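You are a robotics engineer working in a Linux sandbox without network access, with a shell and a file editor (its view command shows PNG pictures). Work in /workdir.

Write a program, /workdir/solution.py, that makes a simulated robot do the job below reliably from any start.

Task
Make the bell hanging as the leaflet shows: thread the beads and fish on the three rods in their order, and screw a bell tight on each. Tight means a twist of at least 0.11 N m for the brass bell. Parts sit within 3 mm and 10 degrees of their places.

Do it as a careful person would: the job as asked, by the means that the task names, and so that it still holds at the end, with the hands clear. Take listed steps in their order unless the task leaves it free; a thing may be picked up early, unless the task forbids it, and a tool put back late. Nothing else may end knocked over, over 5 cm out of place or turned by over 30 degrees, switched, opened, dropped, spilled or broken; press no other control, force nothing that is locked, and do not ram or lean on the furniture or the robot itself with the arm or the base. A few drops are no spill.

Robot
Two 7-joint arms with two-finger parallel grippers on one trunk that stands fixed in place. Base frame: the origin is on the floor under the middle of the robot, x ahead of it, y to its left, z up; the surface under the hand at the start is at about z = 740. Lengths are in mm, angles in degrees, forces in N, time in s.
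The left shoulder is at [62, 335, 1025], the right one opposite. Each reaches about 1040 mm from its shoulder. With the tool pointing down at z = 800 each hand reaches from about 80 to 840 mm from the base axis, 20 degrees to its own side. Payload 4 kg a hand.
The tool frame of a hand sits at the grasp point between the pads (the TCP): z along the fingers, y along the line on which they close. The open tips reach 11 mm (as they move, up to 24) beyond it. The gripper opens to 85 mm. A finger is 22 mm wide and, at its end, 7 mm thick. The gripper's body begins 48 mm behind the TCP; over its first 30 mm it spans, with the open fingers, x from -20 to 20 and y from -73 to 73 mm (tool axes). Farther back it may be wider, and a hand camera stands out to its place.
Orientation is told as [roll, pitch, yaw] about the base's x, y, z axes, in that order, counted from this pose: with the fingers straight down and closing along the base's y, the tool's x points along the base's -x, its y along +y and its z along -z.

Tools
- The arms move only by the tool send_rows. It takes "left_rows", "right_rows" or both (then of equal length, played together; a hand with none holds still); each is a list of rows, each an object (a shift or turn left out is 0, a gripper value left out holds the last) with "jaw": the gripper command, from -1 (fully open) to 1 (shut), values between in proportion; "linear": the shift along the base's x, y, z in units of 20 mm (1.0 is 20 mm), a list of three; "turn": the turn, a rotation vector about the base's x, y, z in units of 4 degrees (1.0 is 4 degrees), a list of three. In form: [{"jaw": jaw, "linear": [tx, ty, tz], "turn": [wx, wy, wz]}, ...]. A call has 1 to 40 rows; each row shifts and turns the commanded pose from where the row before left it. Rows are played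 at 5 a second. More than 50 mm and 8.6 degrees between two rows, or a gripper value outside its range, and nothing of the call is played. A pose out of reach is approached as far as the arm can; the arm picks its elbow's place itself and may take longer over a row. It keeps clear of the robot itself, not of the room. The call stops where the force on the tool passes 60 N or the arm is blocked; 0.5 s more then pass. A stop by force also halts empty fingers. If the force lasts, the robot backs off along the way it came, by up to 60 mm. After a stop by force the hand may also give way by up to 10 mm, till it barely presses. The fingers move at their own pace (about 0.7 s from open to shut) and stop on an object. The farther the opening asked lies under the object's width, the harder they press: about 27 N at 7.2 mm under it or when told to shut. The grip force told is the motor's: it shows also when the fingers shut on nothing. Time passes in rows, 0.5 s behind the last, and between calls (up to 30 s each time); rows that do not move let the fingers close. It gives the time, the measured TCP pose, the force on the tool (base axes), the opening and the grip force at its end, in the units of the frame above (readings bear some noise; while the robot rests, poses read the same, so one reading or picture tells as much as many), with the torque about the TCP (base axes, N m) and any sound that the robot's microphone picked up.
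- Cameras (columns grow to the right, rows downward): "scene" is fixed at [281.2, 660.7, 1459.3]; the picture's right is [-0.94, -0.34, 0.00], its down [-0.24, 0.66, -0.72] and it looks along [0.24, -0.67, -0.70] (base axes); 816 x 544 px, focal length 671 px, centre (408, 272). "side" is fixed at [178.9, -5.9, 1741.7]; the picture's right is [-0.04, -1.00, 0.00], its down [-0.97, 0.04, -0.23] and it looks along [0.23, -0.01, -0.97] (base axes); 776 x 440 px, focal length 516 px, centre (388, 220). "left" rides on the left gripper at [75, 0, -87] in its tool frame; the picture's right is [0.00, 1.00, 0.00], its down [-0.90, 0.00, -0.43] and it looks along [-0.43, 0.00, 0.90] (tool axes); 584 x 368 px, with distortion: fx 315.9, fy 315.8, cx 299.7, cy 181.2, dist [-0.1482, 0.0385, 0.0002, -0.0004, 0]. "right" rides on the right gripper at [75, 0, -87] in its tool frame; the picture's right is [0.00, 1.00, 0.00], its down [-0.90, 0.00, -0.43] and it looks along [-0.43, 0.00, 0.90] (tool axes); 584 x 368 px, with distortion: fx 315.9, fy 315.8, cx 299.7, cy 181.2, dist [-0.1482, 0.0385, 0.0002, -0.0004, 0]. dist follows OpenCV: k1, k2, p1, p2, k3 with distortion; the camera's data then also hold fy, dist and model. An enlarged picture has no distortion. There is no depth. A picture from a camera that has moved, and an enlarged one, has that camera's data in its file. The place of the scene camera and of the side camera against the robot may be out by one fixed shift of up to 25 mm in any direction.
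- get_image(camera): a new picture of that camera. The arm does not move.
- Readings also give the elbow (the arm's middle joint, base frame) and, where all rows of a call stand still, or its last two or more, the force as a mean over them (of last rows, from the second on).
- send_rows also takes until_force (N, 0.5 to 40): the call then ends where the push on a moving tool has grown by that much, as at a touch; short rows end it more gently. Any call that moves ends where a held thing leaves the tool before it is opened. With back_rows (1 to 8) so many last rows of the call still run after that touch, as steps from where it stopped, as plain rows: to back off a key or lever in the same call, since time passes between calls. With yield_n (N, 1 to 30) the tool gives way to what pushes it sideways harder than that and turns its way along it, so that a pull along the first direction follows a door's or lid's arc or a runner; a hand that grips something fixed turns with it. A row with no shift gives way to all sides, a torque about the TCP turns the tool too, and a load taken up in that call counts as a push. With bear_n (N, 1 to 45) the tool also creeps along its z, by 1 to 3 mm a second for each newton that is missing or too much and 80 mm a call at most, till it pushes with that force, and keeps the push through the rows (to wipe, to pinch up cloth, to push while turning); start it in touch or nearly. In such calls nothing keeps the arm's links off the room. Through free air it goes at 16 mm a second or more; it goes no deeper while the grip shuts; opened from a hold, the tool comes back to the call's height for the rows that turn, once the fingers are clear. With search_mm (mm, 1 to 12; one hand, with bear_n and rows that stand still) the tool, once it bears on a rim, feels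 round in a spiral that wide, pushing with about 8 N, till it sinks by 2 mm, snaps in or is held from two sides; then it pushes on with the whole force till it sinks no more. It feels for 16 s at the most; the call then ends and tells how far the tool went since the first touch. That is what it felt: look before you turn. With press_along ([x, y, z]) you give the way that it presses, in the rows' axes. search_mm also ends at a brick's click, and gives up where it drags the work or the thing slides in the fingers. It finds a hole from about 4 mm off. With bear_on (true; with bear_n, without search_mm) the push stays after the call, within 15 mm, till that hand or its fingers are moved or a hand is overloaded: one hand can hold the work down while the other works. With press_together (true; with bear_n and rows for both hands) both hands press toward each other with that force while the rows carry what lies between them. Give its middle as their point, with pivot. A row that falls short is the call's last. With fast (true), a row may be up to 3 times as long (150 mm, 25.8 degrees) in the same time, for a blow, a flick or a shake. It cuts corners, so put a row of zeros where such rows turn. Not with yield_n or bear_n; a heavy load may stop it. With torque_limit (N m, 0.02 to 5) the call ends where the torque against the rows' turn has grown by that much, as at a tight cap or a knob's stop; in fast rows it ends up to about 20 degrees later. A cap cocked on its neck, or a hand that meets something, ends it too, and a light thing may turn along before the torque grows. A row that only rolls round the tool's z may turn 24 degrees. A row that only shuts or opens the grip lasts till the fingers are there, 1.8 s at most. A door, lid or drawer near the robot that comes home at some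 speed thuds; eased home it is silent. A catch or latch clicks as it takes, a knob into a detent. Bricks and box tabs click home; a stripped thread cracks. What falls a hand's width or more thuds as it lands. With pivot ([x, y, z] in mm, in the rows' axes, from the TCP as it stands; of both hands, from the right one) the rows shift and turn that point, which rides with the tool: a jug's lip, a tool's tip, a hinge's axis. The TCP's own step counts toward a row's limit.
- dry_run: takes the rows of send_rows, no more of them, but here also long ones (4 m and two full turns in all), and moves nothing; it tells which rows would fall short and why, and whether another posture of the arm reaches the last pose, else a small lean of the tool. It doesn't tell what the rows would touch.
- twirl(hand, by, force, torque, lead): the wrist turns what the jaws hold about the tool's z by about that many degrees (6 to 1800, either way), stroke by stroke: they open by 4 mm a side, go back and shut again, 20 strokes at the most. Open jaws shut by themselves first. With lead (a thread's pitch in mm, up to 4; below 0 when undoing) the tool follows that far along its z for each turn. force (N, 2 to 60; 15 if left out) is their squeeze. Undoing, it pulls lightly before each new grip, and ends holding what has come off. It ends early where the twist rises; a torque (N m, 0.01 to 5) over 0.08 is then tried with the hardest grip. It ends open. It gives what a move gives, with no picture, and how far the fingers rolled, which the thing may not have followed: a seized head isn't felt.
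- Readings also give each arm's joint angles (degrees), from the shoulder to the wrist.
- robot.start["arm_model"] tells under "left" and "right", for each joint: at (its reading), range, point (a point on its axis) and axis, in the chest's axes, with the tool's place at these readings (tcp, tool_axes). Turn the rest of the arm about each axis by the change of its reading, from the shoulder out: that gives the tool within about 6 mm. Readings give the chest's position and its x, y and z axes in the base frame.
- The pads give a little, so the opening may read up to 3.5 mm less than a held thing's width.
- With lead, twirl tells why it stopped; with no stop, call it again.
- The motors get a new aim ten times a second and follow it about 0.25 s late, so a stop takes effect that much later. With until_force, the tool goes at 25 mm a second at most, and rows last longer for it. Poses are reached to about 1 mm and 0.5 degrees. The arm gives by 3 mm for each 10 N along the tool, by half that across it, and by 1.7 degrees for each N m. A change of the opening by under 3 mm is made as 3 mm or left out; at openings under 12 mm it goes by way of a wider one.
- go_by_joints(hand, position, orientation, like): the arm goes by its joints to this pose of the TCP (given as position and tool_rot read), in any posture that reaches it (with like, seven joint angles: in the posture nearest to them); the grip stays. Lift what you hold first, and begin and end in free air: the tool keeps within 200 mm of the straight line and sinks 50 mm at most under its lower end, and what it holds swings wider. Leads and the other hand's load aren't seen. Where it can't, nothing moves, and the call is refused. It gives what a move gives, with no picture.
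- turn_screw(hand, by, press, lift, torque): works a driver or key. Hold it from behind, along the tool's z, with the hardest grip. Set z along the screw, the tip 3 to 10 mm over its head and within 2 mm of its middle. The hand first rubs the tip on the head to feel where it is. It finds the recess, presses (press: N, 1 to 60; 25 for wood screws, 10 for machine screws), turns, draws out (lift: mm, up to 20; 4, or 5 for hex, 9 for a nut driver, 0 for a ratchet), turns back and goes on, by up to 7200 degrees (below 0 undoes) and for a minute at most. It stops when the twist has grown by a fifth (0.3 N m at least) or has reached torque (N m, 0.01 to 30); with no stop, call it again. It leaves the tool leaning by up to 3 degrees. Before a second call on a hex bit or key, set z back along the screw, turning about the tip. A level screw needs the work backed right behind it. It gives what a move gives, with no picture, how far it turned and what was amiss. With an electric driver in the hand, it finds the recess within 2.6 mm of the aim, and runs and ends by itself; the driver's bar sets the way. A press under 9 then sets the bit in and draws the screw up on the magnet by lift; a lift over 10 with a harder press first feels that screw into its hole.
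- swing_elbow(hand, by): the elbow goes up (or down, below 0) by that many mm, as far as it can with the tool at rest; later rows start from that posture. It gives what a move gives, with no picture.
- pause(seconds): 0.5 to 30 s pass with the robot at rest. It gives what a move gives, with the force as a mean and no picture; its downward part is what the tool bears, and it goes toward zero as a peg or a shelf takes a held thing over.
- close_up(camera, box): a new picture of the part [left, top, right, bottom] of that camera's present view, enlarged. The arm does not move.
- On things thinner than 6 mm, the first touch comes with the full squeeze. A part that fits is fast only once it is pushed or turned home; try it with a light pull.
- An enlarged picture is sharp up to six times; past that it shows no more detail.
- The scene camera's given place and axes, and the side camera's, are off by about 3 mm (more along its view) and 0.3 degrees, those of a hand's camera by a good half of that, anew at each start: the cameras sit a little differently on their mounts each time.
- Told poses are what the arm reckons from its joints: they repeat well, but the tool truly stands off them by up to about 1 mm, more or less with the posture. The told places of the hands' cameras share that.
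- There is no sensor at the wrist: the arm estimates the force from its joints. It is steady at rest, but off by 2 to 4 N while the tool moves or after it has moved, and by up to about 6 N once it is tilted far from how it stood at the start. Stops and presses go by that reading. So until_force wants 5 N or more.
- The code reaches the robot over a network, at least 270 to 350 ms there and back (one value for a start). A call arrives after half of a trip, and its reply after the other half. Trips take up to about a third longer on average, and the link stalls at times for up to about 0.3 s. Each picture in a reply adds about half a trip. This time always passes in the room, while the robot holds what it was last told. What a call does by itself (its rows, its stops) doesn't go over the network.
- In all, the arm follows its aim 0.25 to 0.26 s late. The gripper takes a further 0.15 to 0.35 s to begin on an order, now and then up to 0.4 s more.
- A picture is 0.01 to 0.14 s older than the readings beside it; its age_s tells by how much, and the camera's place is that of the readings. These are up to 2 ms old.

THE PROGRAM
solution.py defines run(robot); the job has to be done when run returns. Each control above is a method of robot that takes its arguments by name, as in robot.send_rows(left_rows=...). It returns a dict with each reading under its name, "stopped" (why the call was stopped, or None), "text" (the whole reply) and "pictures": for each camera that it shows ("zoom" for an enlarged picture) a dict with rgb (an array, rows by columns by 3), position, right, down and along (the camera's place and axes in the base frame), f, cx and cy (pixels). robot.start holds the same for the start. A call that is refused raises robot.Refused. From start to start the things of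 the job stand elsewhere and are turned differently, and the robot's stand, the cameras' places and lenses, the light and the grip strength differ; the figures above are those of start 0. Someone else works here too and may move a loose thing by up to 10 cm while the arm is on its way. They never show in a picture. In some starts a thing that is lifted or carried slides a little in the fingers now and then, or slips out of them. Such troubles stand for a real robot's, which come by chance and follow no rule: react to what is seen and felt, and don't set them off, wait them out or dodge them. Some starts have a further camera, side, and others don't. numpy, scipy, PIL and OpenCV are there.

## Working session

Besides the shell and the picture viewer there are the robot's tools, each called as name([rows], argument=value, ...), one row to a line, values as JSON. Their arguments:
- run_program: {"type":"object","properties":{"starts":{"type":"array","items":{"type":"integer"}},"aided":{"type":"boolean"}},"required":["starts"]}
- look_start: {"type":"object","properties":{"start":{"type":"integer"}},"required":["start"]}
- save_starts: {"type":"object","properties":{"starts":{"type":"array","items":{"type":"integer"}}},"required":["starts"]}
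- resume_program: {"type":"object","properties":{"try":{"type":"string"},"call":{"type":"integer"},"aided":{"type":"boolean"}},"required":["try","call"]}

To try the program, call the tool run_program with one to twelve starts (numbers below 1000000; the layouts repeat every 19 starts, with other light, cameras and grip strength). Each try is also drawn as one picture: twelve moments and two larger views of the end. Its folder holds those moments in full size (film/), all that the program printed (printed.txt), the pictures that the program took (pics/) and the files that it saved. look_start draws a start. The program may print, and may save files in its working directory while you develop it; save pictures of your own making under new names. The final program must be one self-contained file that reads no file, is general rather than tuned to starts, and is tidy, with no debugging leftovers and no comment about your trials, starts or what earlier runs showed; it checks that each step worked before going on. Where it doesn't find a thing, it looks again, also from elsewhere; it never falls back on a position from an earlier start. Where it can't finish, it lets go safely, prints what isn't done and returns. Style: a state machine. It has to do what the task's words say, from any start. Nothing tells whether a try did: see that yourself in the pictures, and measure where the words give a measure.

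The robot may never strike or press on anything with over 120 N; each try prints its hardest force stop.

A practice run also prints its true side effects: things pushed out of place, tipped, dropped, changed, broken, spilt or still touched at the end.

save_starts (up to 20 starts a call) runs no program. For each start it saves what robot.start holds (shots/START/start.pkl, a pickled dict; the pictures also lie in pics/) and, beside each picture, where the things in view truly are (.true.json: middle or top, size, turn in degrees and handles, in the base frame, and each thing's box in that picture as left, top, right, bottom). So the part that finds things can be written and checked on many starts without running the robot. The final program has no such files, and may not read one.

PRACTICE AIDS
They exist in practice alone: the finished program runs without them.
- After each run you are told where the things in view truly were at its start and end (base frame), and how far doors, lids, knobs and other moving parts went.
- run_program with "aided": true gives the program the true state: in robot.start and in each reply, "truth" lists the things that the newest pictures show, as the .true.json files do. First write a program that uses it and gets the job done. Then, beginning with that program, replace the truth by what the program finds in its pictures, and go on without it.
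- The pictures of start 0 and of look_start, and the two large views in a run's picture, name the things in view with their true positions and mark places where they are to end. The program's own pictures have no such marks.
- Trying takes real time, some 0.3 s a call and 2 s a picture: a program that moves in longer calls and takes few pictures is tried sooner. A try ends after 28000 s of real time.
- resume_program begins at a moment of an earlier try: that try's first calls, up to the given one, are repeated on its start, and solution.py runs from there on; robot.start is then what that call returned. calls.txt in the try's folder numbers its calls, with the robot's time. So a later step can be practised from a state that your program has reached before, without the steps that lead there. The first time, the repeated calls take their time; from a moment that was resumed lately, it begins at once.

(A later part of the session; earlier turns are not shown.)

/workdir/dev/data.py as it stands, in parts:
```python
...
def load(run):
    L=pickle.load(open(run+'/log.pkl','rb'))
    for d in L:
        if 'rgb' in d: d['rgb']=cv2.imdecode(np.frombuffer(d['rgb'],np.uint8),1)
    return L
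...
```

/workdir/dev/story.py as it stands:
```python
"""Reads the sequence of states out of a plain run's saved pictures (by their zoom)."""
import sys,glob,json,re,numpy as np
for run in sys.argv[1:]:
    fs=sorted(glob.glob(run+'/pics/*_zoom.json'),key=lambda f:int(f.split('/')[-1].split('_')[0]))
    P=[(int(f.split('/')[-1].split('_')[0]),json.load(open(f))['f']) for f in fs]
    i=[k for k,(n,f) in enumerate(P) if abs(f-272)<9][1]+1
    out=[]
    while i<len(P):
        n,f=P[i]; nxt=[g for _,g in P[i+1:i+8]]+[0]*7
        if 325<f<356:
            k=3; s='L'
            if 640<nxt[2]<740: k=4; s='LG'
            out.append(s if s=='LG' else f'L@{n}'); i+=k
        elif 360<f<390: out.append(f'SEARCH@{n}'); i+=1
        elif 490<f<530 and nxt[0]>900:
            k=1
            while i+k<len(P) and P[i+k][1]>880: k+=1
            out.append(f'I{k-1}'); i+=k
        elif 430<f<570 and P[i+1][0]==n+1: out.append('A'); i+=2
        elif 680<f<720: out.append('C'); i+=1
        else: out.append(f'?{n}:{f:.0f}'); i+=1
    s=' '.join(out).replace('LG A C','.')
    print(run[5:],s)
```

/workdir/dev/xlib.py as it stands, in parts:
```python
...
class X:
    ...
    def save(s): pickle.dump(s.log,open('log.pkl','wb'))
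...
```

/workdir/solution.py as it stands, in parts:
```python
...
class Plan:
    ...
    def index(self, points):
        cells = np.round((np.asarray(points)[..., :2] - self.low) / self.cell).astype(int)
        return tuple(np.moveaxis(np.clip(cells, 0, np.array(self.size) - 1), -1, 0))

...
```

View /workdir/view/drops.png

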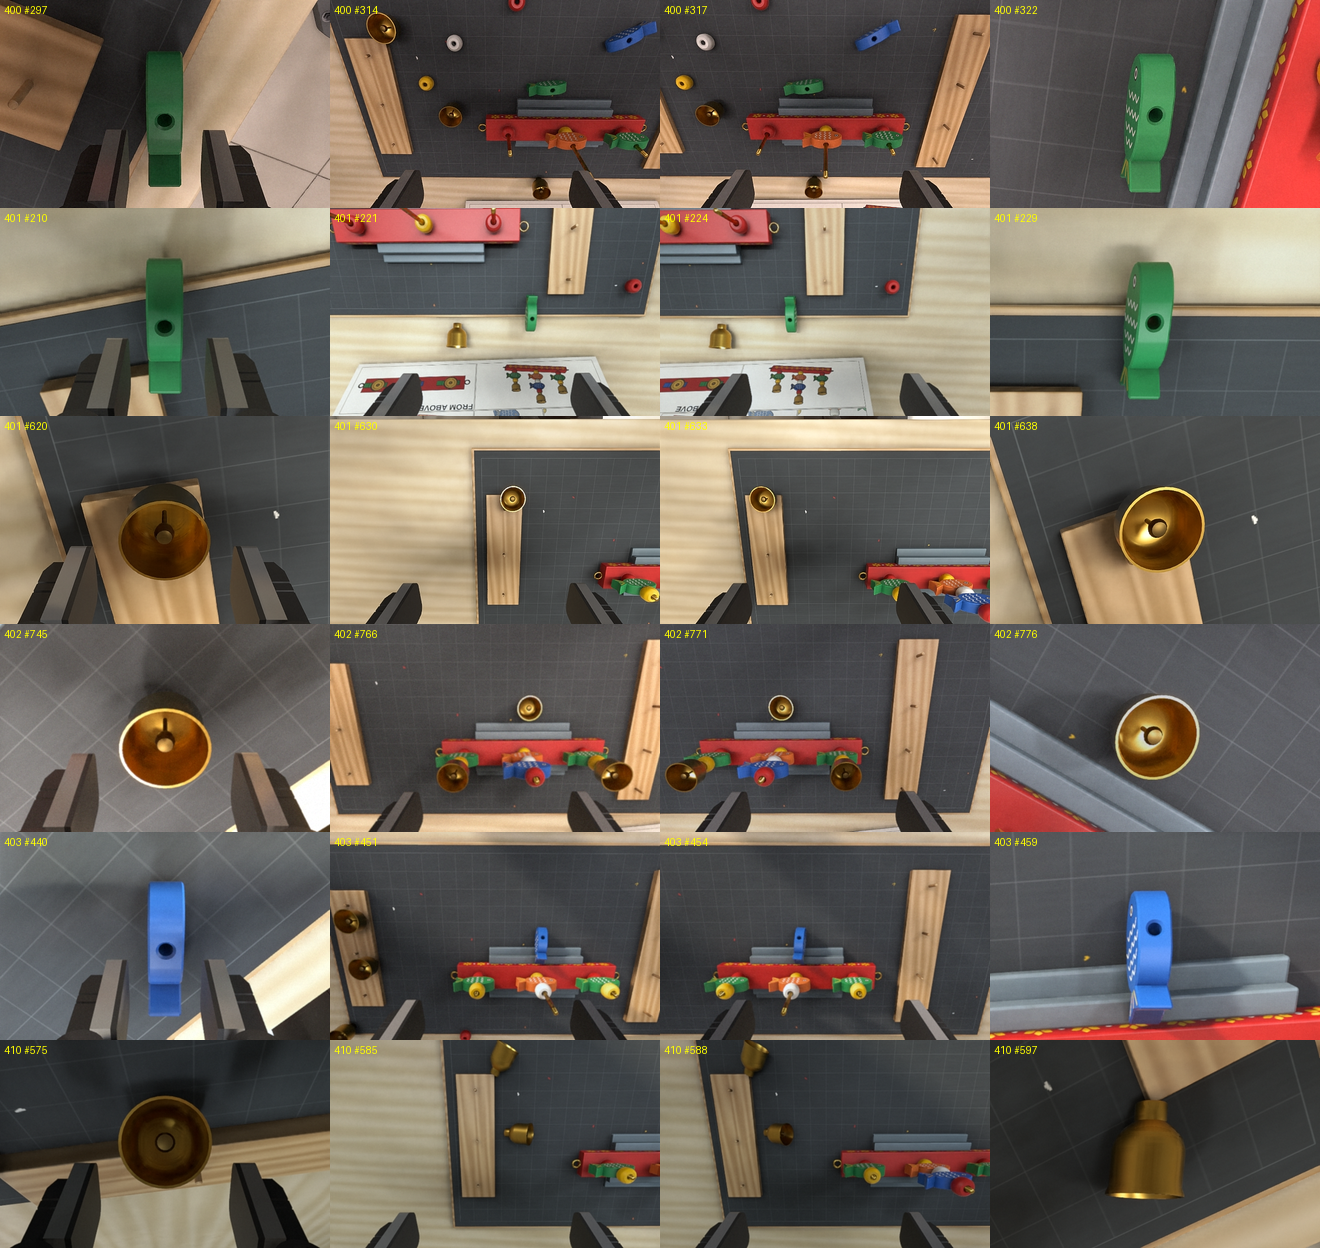

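run_program(starts=[413,414,415,416,417,418], aided=false)

```text
start 413: the program ran to its end; ended at 1527 s after 816 calls; force stops 0; side effects: none; picture: runs/042_start413/film.png
truly, at the start (base frame, mm): red barrel bead middle [363.0, -232.0, 756.0], turned -147.0 degrees; green fish middle [589.0, 72.0, 762.0], turned -180.0 degrees; yellow barrel bead middle [325.0, 14.0, 756.0], turned -167.0 degrees; yellow barrel bead middle [384.0, -170.0, 756.0], turned 90.0 degrees; orange fish middle [401.0, 180.0, 772.0], turned -151.0 degrees; white barrel bead middle [462.0, -218.0, 756.0], turned -26.0 degrees; blue fish middle [493.0, 274.0, 762.0], turned -24.0 degrees; red barrel bead middle [402.0, -74.0, 756.0], turned -32.0 degrees; red barrel bead middle [390.0, -7.0, 756.0], turned -117.0 degrees; green fish middle [416.0, 322.0, 747.0], turned 11.0 degrees; yellow barrel bead middle [583.0, -20.0, 756.0], turned -10.0 degrees; brass bell middle [439.0, -165.0, 768.0], turned 179.0 degrees; brass bell middle [480.0, -338.0, 778.0], turned -172.0 degrees; brass bell middle [628.0, -281.0, 768.0], turned -147.0 degrees; bell peg strip middle [465.0, -330.0, 757.0], turned -90.0 degrees; fish peg strip middle [465.0, 160.0, 763.0], turned -90.0 degrees
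truly, at the end (base frame, mm): red barrel bead middle [501.0, -39.0, 877.0], turned -168.0 degrees; green fish middle [500.0, 45.0, 808.0], turned -90.0 degrees; yellow barrel bead middle [499.0, 51.0, 831.0], turned -166.0 degrees; yellow barrel bead middle [501.0, -129.0, 831.0], turned 103.0 degrees; orange fish middle [500.0, -45.0, 808.0], turned -86.0 degrees; white barrel bead middle [500.0, -39.0, 831.0], turned -33.0 degrees; blue fish middle [501.0, -45.0, 854.0], turned -90.0 degrees; red barrel bead middle [501.0, -129.0, 785.0], turned -32.0 degrees; red barrel bead middle [500.0, 51.0, 785.0], turned -103.0 degrees; green fish middle [501.0, -135.0, 808.0], turned -90.0 degrees; yellow barrel bead middle [500.0, -39.0, 785.0], turned -21.0 degrees; brass bell middle [500.0, 51.0, 860.0], turned 148.0 degrees; brass bell middle [500.0, -39.0, 906.0], turned 146.0 degrees; brass bell middle [500.0, -129.0, 860.0], turned -162.0 degrees; bell peg strip middle [465.0, -330.0, 757.0], turned -90.0 degrees

start 414: the program ran to its end; ended at 1555 s after 817 calls; force stops 0; side effects: none; picture: runs/042_start414/film.png
truly, at the start (base frame, mm): red barrel bead middle [420.0, -145.0, 756.0], turned -90.0 degrees; green fish middle [323.0, 232.0, 747.0], turned 134.0 degrees; yellow barrel bead middle [671.0, 114.0, 756.0], turned 114.0 degrees; yellow barrel bead middle [539.0, -135.0, 756.0], turned 155.0 degrees; orange fish middle [652.0, 193.0, 762.0], turned 95.0 degrees; white barrel bead middle [474.0, -102.0, 756.0], turned 81.0 degrees; blue fish middle [528.0, 396.0, 762.0], turned 89.0 degrees; red barrel bead middle [452.0, 64.0, 756.0], turned 79.0 degrees; red barrel bead middle [379.0, 75.0, 756.0], turned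 165.0 degrees; green fish middle [472.0, 342.0, 762.0], turned -86.0 degrees; yellow barrel bead middle [359.0, 363.0, 756.0], turned -154.0 degrees; brass bell middle [398.0, -253.0, 763.0], turned -21.0 degrees; brass bell middle [476.0, -57.0, 768.0], turned -10.0 degrees; brass bell middle [353.0, -166.0, 768.0], turned 15.0 degrees; fish peg strip middle [515.0, 260.0, 763.0], turned -90.0 degrees; hanging bar middle [550.0, 60.0, 825.0], turned -90.0 degrees
truly, at the end (base frame, mm): red barrel bead middle [550.0, -28.0, 785.0], turned -100.0 degrees; green fish middle [550.0, -34.0, 808.0], turned -90.0 degrees; yellow barrel bead middle [550.0, 62.0, 785.0], turned 102.0 degrees; yellow barrel bead middle [549.0, 151.0, 831.0], turned 167.0 degrees; orange fish middle [551.0, 56.0, 808.0], turned -90.0 degrees; white barrel bead middle [550.0, 62.0, 831.0], turned 72.0 degrees; blue fish middle [550.0, 56.0, 854.0], turned -90.0 degrees; red barrel bead middle [550.0, 152.0, 785.0], turned 91.0 degrees; red barrel bead middle [550.0, 62.0, 877.0], turned 168.0 degrees; green fish middle [549.0, 146.0, 808.0], turned -90.0 degrees; yellow barrel bead middle [550.0, -29.0, 831.0], turned -146.0 degrees; brass bell middle [550.0, 62.0, 906.0], turned 14.0 degrees; brass bell middle [550.0, 152.0, 860.0], turned -29.0 degrees; brass bell middle [550.0, -28.0, 860.0], turned -10.0 degrees; fish peg strip middle [515.0, 260.0, 763.0], turned -90.0 degrees; bell peg strip middle [515.0, -230.0, 757.0], turned -90.0 degrees

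start 415: the program ran to its end; ended at 1335 s after 711 calls; force stops 0; side effects: none; picture: runs/042_start415/film.png
truly, at the start (base frame, mm): red barrel bead middle [333.0, -179.0, 756.0], turned -65.0 degrees; green fish middle [565.0, 260.0, 762.0], turned -162.0 degrees; yellow barrel bead middle [339.0, 278.0, 756.0], turned -117.0 degrees; yellow barrel bead middle [376.0, -179.0, 756.0], turned 84.0 degrees; orange fish middle [563.0, 71.0, 762.0], turned -145.0 degrees; white barrel bead middle [400.0, -136.0, 756.0], turned -15.0 degrees; blue fish middle [343.0, 92.0, 762.0], turned -146.0 degrees; red barrel bead middle [568.0, 374.0, 750.0], turned -14.0 degrees; red barrel bead middle [276.0, -232.0, 756.0], turned -12.0 degrees; green fish middle [335.0, 3.0, 762.0], turned 132.0 degrees; yellow barrel bead middle [534.0, -3.0, 756.0], turned -61.0 degrees; brass bell middle [325.0, -275.0, 778.0], turned 35.0 degrees; brass bell middle [415.0, -280.0, 778.0], turned -90.0 degrees; brass bell middle [348.0, -84.0, 768.0], turned -112.0 degrees; hanging bar middle [450.0, 10.0, 825.0], turned -90.0 degrees; bell hanging leaflet middle [741.0, 21.0, 873.0], turned -82.0 degrees
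truly, at the end (base frame, mm): red barrel bead middle [450.0, 100.0, 785.0], turned -57.0 degrees; green fish middle [451.0, -86.0, 808.0], turned -90.0 degrees; yellow barrel bead middle [450.0, 99.0, 831.0], turned -122.0 degrees; yellow barrel bead middle [451.0, -81.0, 831.0], turned 91.0 degrees; orange fish middle [451.0, 4.0, 808.0], turned -85.0 degrees; white barrel bead middle [450.0, 10.0, 831.0], turned -6.0 degrees; blue fish middle [450.0, 3.0, 854.0], turned -90.0 degrees; red barrel bead middle [450.0, 10.0, 877.0], turned -71.0 degrees; red barrel bead middle [451.0, -81.0, 785.0], turned -18.0 degrees; green fish middle [450.0, 93.0, 808.0], turned -90.0 degrees; yellow barrel bead middle [451.0, 9.0, 785.0], turned -52.0 degrees; brass bell middle [450.0, 9.0, 906.0], turned 20.0 degrees; brass bell middle [450.0, -81.0, 860.0], turned -110.0 degrees; brass bell middle [450.0, 99.0, 860.0], turned -137.0 degrees; bell peg strip middle [415.0, -280.0, 757.0], turned -90.0 degrees; fish peg strip middle [415.0, 210.0, 763.0], turned -90.0 degrees

start 416: the program ran to its end; ended at 1432 s after 760 calls; force stops 0; side effects: none; picture: runs/042_start416/film.png
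truly, at the start (base frame, mm): red barrel bead middle [342.0, -162.0, 756.0], turned 16.0 degrees; green fish middle [566.0, 259.0, 762.0], turned -121.0 degrees; yellow barrel bead middle [349.0, 364.0, 756.0], turned 24.0 degrees; yellow barrel bead middle [371.0, -87.0, 756.0], turned -32.0 degrees; orange fish middle [260.0, 38.0, 762.0], turned -108.0 degrees; white barrel bead middle [399.0, -131.0, 756.0], turned -33.0 degrees; blue fish middle [410.0, 247.0, 772.0], turned 129.0 degrees; red barrel bead middle [318.0, 106.0, 756.0], turned 50.0 degrees; red barrel bead middle [253.0, -44.0, 756.0], turned -26.0 degrees; green fish middle [559.0, 155.0, 762.0], turned -134.0 degrees; yellow barrel bead middle [255.0, 232.0, 756.0], turned 15.0 degrees; brass bell middle [296.0, -261.0, 764.0], turned -56.0 degrees; brass bell middle [430.0, -221.0, 778.0], turned -5.0 degrees; brass bell middle [529.0, -313.0, 755.0], turned -50.0 degrees; fish peg strip middle [415.0, 260.0, 763.0], turned -90.0 degrees; bell peg strip middle [415.0, -230.0, 757.0], turned -90.0 degrees
truly, at the end (base frame, mm): red barrel bead middle [450.0, -32.0, 785.0], turned 26.0 degrees; green fish middle [450.0, -37.0, 808.0], turned -90.0 degrees; yellow barrel bead middle [450.0, 57.0, 785.0], turned 46.0 degrees; yellow barrel bead middle [450.0, -32.0, 831.0], turned -20.0 degrees; orange fish middle [450.0, 52.0, 808.0], turned -87.0 degrees; white barrel bead middle [449.0, 58.0, 831.0], turned -29.0 degrees; blue fish middle [450.0, 52.0, 854.0], turned -90.0 degrees; red barrel bead middle [449.0, 148.0, 785.0], turned 79.0 degrees; red barrel bead middle [449.0, 58.0, 877.0], turned -38.0 degrees; green fish middle [449.0, 143.0, 808.0], turned -90.0 degrees; yellow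 barrel bead middle [449.0, 148.0, 831.0], turned 23.0 degrees; brass bell middle [450.0, 58.0, 906.0], turned 164.0 degrees; brass bell middle [449.0, 148.0, 860.0], turned -16.0 degrees; brass bell middle [450.0, -32.0, 860.0], turned -83.0 degrees; fish peg strip middle [415.0, 260.0, 763.0], turned -90.0 degrees; bell peg strip middle [415.0, -230.0, 757.0], turned -90.0 degrees

start 417: the program ran to its end; ended at 1689 s after 828 calls; force stops 0; side effects: none; picture: runs/042_start417/film.png
truly, at the start (base frame, mm): red barrel bead middle [360.0, -24.0, 756.0], turned -65.0 degrees; green fish middle [583.0, 106.0, 762.0], turned 55.0 degrees; yellow barrel bead middle [425.0, 135.0, 756.0], turned 168.0 degrees; yellow barrel bead middle [430.0, -120.0, 756.0], turned -139.0 degrees; orange fish middle [589.0, 301.0, 772.0], turned 111.0 degrees; white barrel bead middle [443.0, -48.0, 756.0], turned 145.0 degrees; blue fish middle [420.0, 40.0, 762.0], turned 87.0 degrees; red barrel bead middle [490.0, 378.0, 756.0], turned -58.0 degrees; red barrel bead middle [331.0, 14.0, 756.0], turned 92.0 degrees; green fish middle [426.0, 352.0, 766.0], turned -42.0 degrees; yellow barrel bead middle [315.0, 461.0, 750.0], turned 141.0 degrees; brass bell middle [390.0, -180.0, 778.0], turned -90.0 degrees; brass bell middle [447.0, -202.0, 778.0], turned 150.0 degrees; brass bell middle [605.0, 3.0, 768.0], turned -141.0 degrees; fish peg strip middle [465.0, 310.0, 763.0], turned -90.0 degrees; hanging bar middle [500.0, 110.0, 825.0], turned -90.0 degrees
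truly, at the end (base frame, mm): red barrel bead middle [500.0, 21.0, 785.0], turned -58.0 degrees; green fish middle [501.0, 16.0, 808.0], turned -90.0 degrees; yellow barrel bead middle [500.0, 111.0, 785.0], turned 169.0 degrees; yellow barrel bead middle [499.0, 201.0, 831.0], turned -168.0 degrees; orange fish middle [500.0, 106.0, 808.0], turned -86.0 degrees; white barrel bead middle [500.0, 112.0, 831.0], turned 130.0 degrees; blue fish middle [500.0, 105.0, 854.0], turned -91.0 degrees; red barrel bead middle [500.0, 201.0, 785.0], turned -58.0 degrees; red barrel bead middle [500.0, 112.0, 877.0], turned 92.0 degrees; green fish middle [499.0, 195.0, 808.0], turned -91.0 degrees; yellow barrel bead middle [501.0, 22.0, 831.0], turned 148.0 degrees; brass bell middle [500.0, 21.0, 860.0], turned -100.0 degrees; brass bell middle [500.0, 111.0, 906.0], turned 133.0 degrees; brass bell middle [500.0, 201.0, 860.0], turned -153.0 degrees; fish peg strip middle [465.0, 310.0, 763.0], turned -90.0 degrees

start 418: the program ran to its end; ended at 1338 s after 699 calls; force stops 0; side effects: none; picture: runs/042_start418/film.png
truly, at the start (base frame, mm): red barrel bead middle [353.0, -147.0, 756.0], turned -17.0 degrees; green fish middle [466.0, 285.0, 762.0], turned -152.0 degrees; yellow barrel bead middle [554.0, 112.0, 756.0], turned 0.0 degrees; yellow barrel bead middle [406.0, -217.0, 756.0], turned 138.0 degrees; orange fish middle [532.0, 342.0, 762.0], turned -52.0 degrees; white barrel bead middle [485.0, -190.0, 756.0], turned -90.0 degrees; blue fish middle [619.0, -42.0, 762.0], turned -36.0 degrees; red barrel bead middle [527.0, 272.0, 756.0], turned -75.0 degrees; red barrel bead middle [308.0, -305.0, 756.0], turned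 -56.0 degrees; green fish middle [359.0, 12.0, 762.0], turned -27.0 degrees; yellow barrel bead middle [616.0, 142.0, 756.0], turned 62.0 degrees; brass bell middle [401.0, -147.0, 768.0], turned 86.0 degrees; brass bell middle [483.0, -239.0, 768.0], turned 32.0 degrees; brass bell middle [330.0, -209.0, 768.0], turned 36.0 degrees; hanging bar middle [500.0, 10.0, 825.0], turned -90.0 degrees; bell peg strip middle [465.0, -280.0, 757.0], turned -90.0 degrees
truly, at the end (base frame, mm): red barrel bead middle [500.0, -79.0, 785.0], turned -7.0 degrees; green fish middle [500.0, -85.0, 808.0], turned -90.0 degrees; yellow barrel bead middle [500.0, 11.0, 785.0], turned 16.0 degrees; yellow barrel bead middle [500.0, -80.0, 831.0], turned 136.0 degrees; orange fish middle [501.0, 5.0, 808.0], turned -90.0 degrees; white barrel bead middle [500.0, 11.0, 831.0], turned -85.0 degrees; blue fish middle [501.0, 5.0, 854.0], turned -90.0 degrees; red barrel bead middle [500.0, 101.0, 785.0], turned -56.0 degrees; red barrel bead middle [500.0, 11.0, 877.0], turned -43.0 degrees; green fish middle [500.0, 95.0, 808.0], turned -91.0 degrees; yellow barrel bead middle [500.0, 101.0, 831.0], turned 77.0 degrees; brass bell middle [500.0, 101.0, 860.0], turned 65.0 degrees; brass bell middle [500.0, -79.0, 860.0], turned 9.0 degrees; brass bell middle [500.0, 11.0, 906.0], turned 7.0 degrees; bell peg strip middle [465.0, -280.0, 757.0], turned -90.0 degrees; fish peg strip middle [465.0, 210.0, 763.0], turned -90.0 degrees
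```

```bash
cd /workdir && for s in 413 414 415 416 417 418; do echo "$s printed: $(wc -c < runs/042_start$s/printed.txt) bytes"; done; python dev/story.py runs/042_start4??; sed -n 500,545p runs/041_start411/calls.txt | tr '\n' ';'; python - <<'P'
from PIL import Image, ImageDraw
import glob,json
def pics(run):
    return sorted(glob.glob(run+'/pics/*_zoom.png'),key=lambda f:int(f.split('/')[-1].split('_')[0]))
def num(f): return int(f.split('/')[-1].split('_')[0])
W,H=330,208
rows=[('041_start411',(564,569,574,585)),('040_start405',(466,470,487,492)),('040_start405',(502,510,515,526))]
out=Image.new('RGB',(4*W,len(rows)*H))
for r,(run,ns) in enumerate(rows):
    fs={num(f):f for f in pics('runs/'+run)}
    for c,n in enumerate(ns):
        im=Image.open(fs[n]).convert('RGB').resize((W,H),Image.LANCZOS)
        ImageDraw.Draw(im).text((4,4),f"{run[-3:]} #{n}",fill=(255,255,0))
        out.paste(im,(c*W,r*H))
out.save('view/odd.png')
P
```

```text
413 printed: 0 bytes
414 printed: 0 bytes
415 printed: 0 bytes
416 printed: 0 bytes
417 printed: 0 bytes
418 printed: 0 bytes
042_start413 . LG A ?162:892 . . . I2 I2 LG ?310:501 LG SEARCH@344 SEARCH@347 LG A ?374:514 A C . . . . . . I5 I5 . I6 LG SEARCH@780 SEARCH@783 . I7
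042_start414 . . . . . I2 I2 LG ?311:471 LG ?334:506 LG A ?369:512 A ?380:512 A C . . . . . . I5 I5 . I6 LG C . I7
042_start415 . . . . . . . . . . . . I5 . I6 I6 . I7
042_start416 . L@136 . . . . . . . . LG I3 SEARCH@436 SEARCH@439 . LG ?492:495 ?494:737 C . I5 I5 . I6 LG C . I7
042_start417 . . . LG SEARCH@227 SEARCH@230 . . LG ?319:486 . . . . LG I3 SEARCH@494 SEARCH@497 LG ?517:485 . . . I5 I5 . I6 . I7
042_start418 . . . . . I2 I2 . . . LG ?410:482 C C . . . I5 . I6 . I7
500 877.3 s send_rows;501 878.6 s send_rows;502 879.2 s dry_run;503 881.2 s send_rows;504 881.6 s close_up;505 885.3 s send_rows;506 885.8 s dry_run;507 889.9 s send_rows;508 890.9 s send_rows;509 891.3 s close_up;510 891.8 s close_up;511 892.5 s dry_run;512 895.2 s send_rows;513 895.5 s close_up;514 900.5 s send_rows;515 901.0 s dry_run;516 903.3 s send_rows;517 903.6 s close_up;518 904.9 s send_rows;519 907.4 s send_rows;520 909.0 s send_rows;521 910.3 s send_rows;522 911.0 s close_up;523 912.6 s dry_run;524 921.4 s send_rows;525 922.9 s send_rows;526 925.3 s send_rows;527 926.8 s send_rows;528 928.0 s send_rows;529 930.6 s send_rows;530 931.1 s dry_run;531 934.6 s send_rows;532 934.9 s close_up;533 935.4 s close_up;534 936.2 s dry_run;535 938.9 s send_rows;536 939.2 s close_up;537 943.6 s send_rows;538 944.2 s dry_run;539 947.0 s send_rows;540 947.3 s close_up;541 948.6 s send_rows;542 951.0 s send_rows;543 952.8 s send_rows;544 954.0 s send_rows;545 954.7 s dry_run;
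```

View /workdir/view/odd.png

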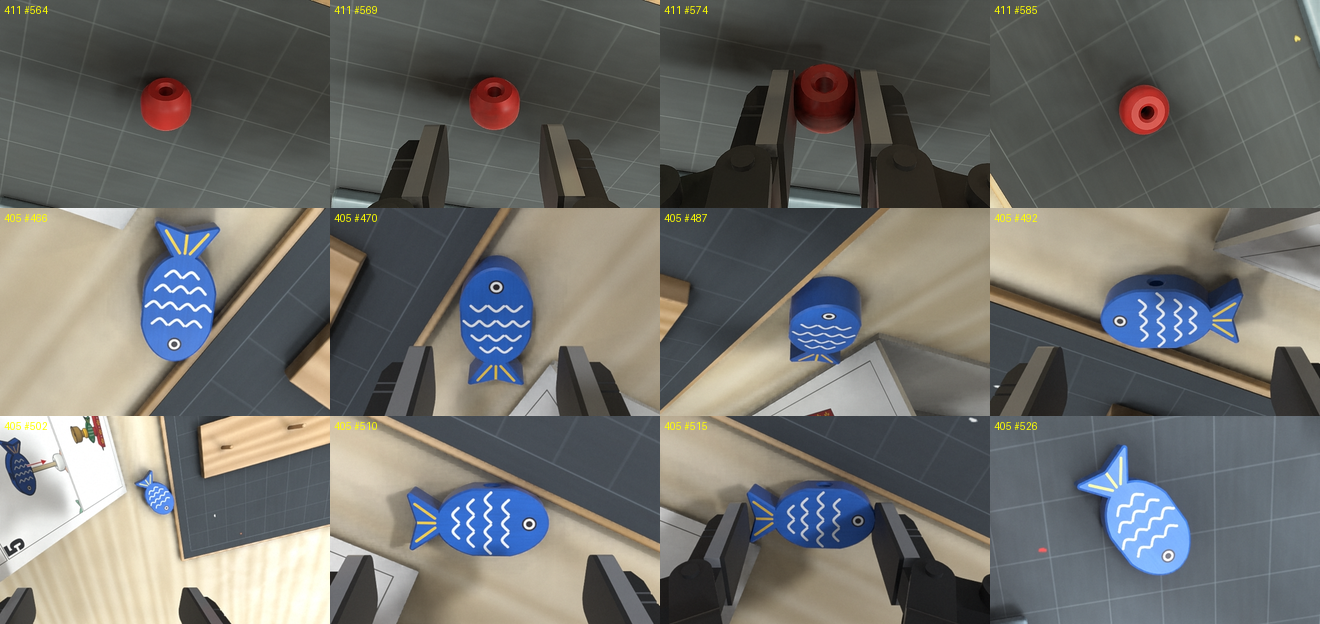

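```bash
cd /workdir && python - <<'P'
from PIL import Image, ImageDraw
import glob,json
def pics(run):
    return sorted(glob.glob(run+'/pics/*_zoom.png'),key=lambda f:int(f.split('/')[-1].split('_')[0]))
def num(f): return int(f.split('/')[-1].split('_')[0])
def foc(f): return json.load(open(f[:-3]+'json'))['f']
cases=[('042_start413',344),('042_start413',780),('042_start416',436),('042_start417',227),('042_start417',494)]
W,H=330,208
out=Image.new('RGB',(3*W,len(cases)*H))
for r,(run,n) in enumerate(cases):
    fs=pics('runs/'+run); k=[num(f) for f in fs].index(n)
    g=max(j for j in range(k) if 640<foc(fs[j])<740)
    for c,j in enumerate((g,k,k+3)):
        im=Image.open(fs[j]).convert('RGB').resize((W,H),Image.LANCZOS)
        ImageDraw.Draw(im).text((4,4),f"{run[-3:]} #{num(fs[j])}",fill=(255,255,0))
        out.paste(im,(c*W,r*H))
out.save('view/drops2.png')
runs=sorted(glob.glob('runs/04[012]_start4??'))[-10:]
W,H=400,252
out=Image.new('RGB',(3*W,4*H))
for i,run in enumerate(runs):
    f=[f for f in pics(run) if 490<foc(f)<530][-1]
    im=Image.open(f).convert('RGB').resize((W,H),Image.LANCZOS)
    ImageDraw.Draw(im).text((4,4),run[-3:],fill=(255,255,0))
    out.paste(im,((i%3)*W,(i//3)*H))
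out.save('view/ends.png')
P
md5sum solution.py runs/04[012]_start4??/solution.py | cut -c1-32 | sort | uniq -c
```

```text
     20 ed47794665bd853e54aec0109ac626d1
```

View /workdir/view/drops2.png

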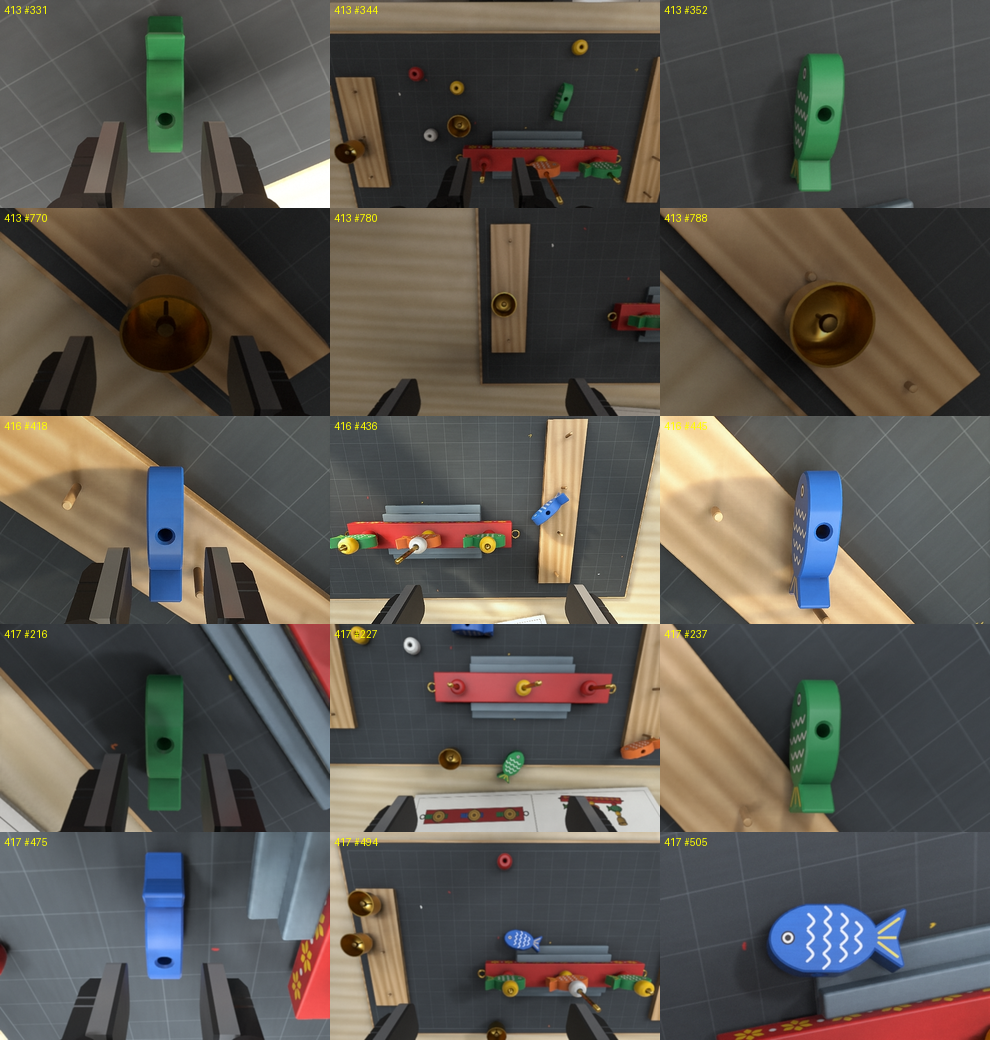

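View /workdir/view/ends.png

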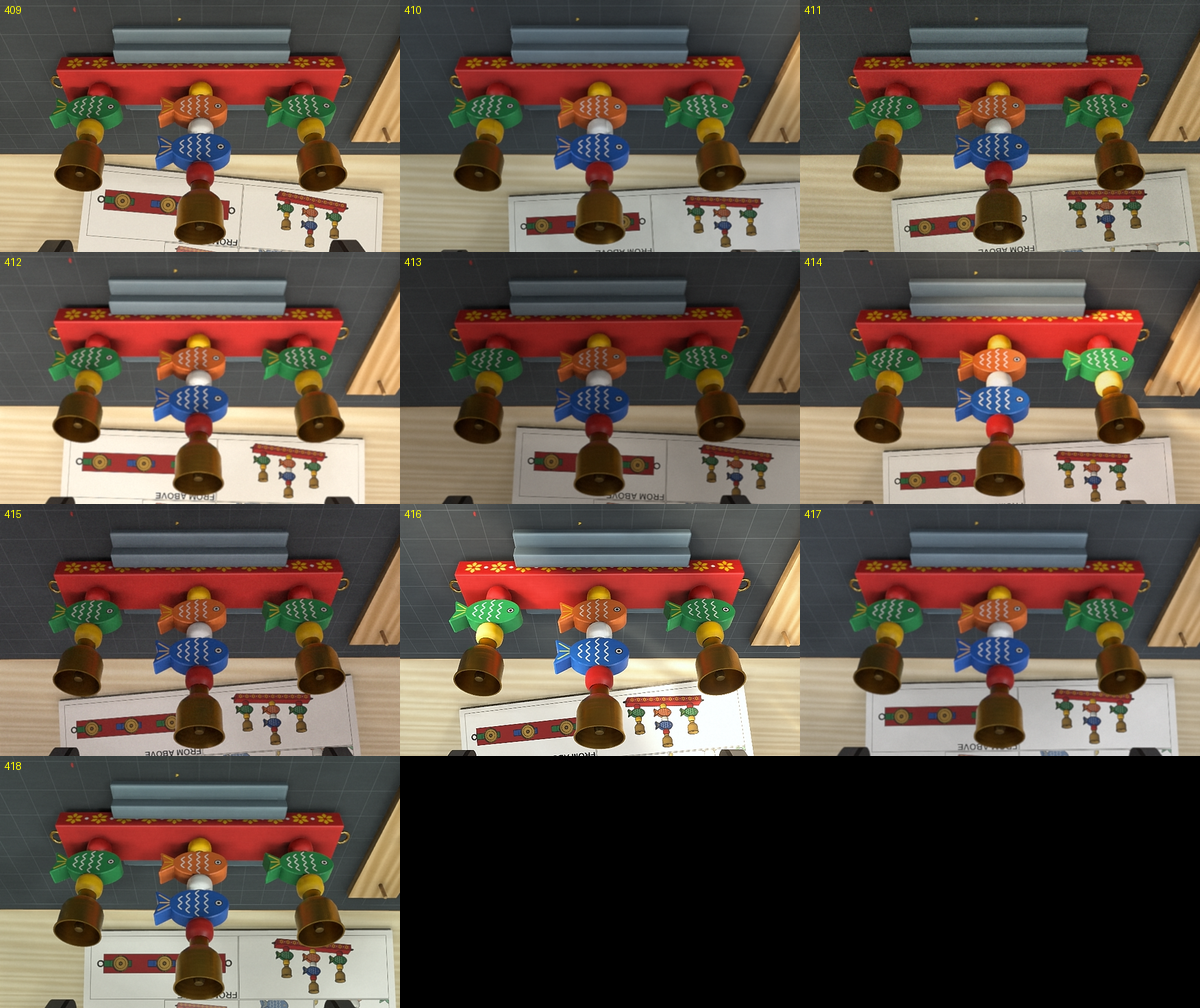

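```bash
cd /workdir && python - <<'P'
from PIL import Image
import glob,json
run='runs/042_start416'
fs=sorted(glob.glob(run+'/pics/*_zoom.png'),key=lambda f:int(f.split('/')[-1].split('_')[0]))
f=[f for f in fs if 490<json.load(open(f[:-3]+'json'))['f']<530][-1]
im=Image.open(f).convert('RGB'); W,H=im.size
a=im.resize((876,552),Image.LANCZOS)
b=im.crop((int(W*.53),int(H*.69),int(W*.80),H)); b=b.resize((int(b.width*552/b.height),552),Image.LANCZOS)
out=Image.new('RGB',(876+b.width,552)); out.paste(a,(0,0)); out.paste(b,(876,0)); out.save('view/cmp.png')
P
tail -4 solution.py
```

```text
def run(robot):
    Job(robot).run()
```

View /workdir/view/cmp.png

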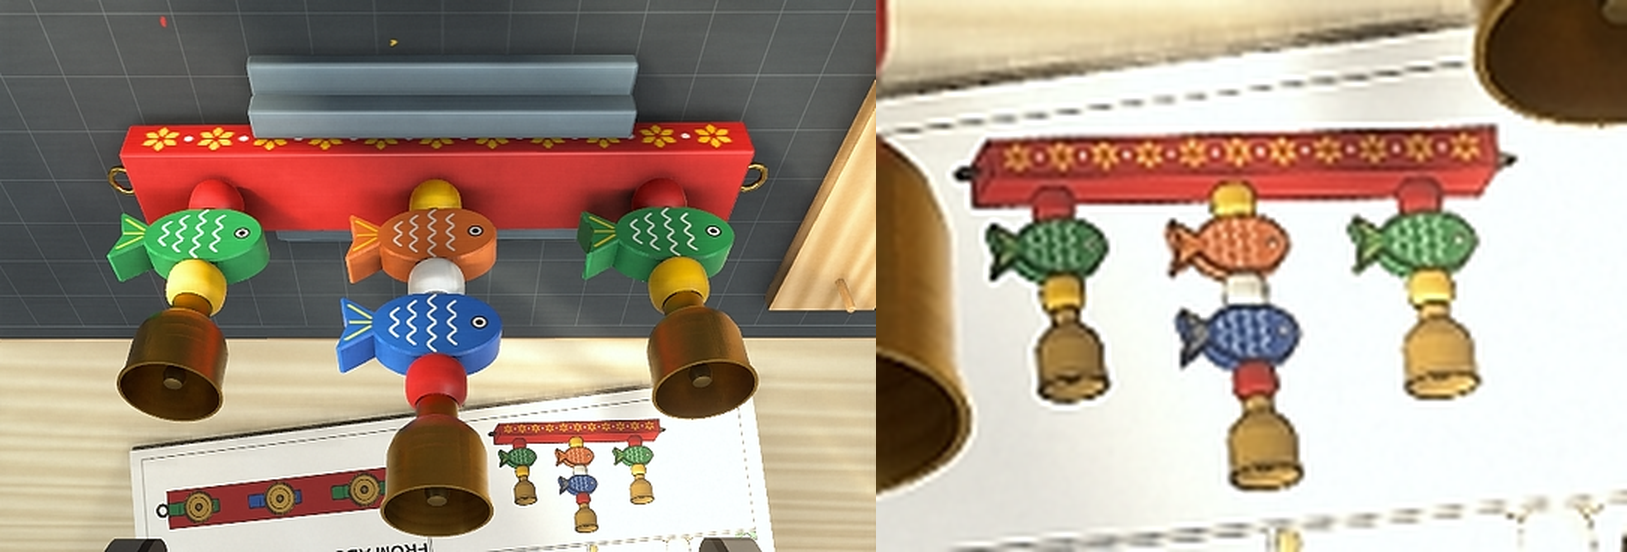

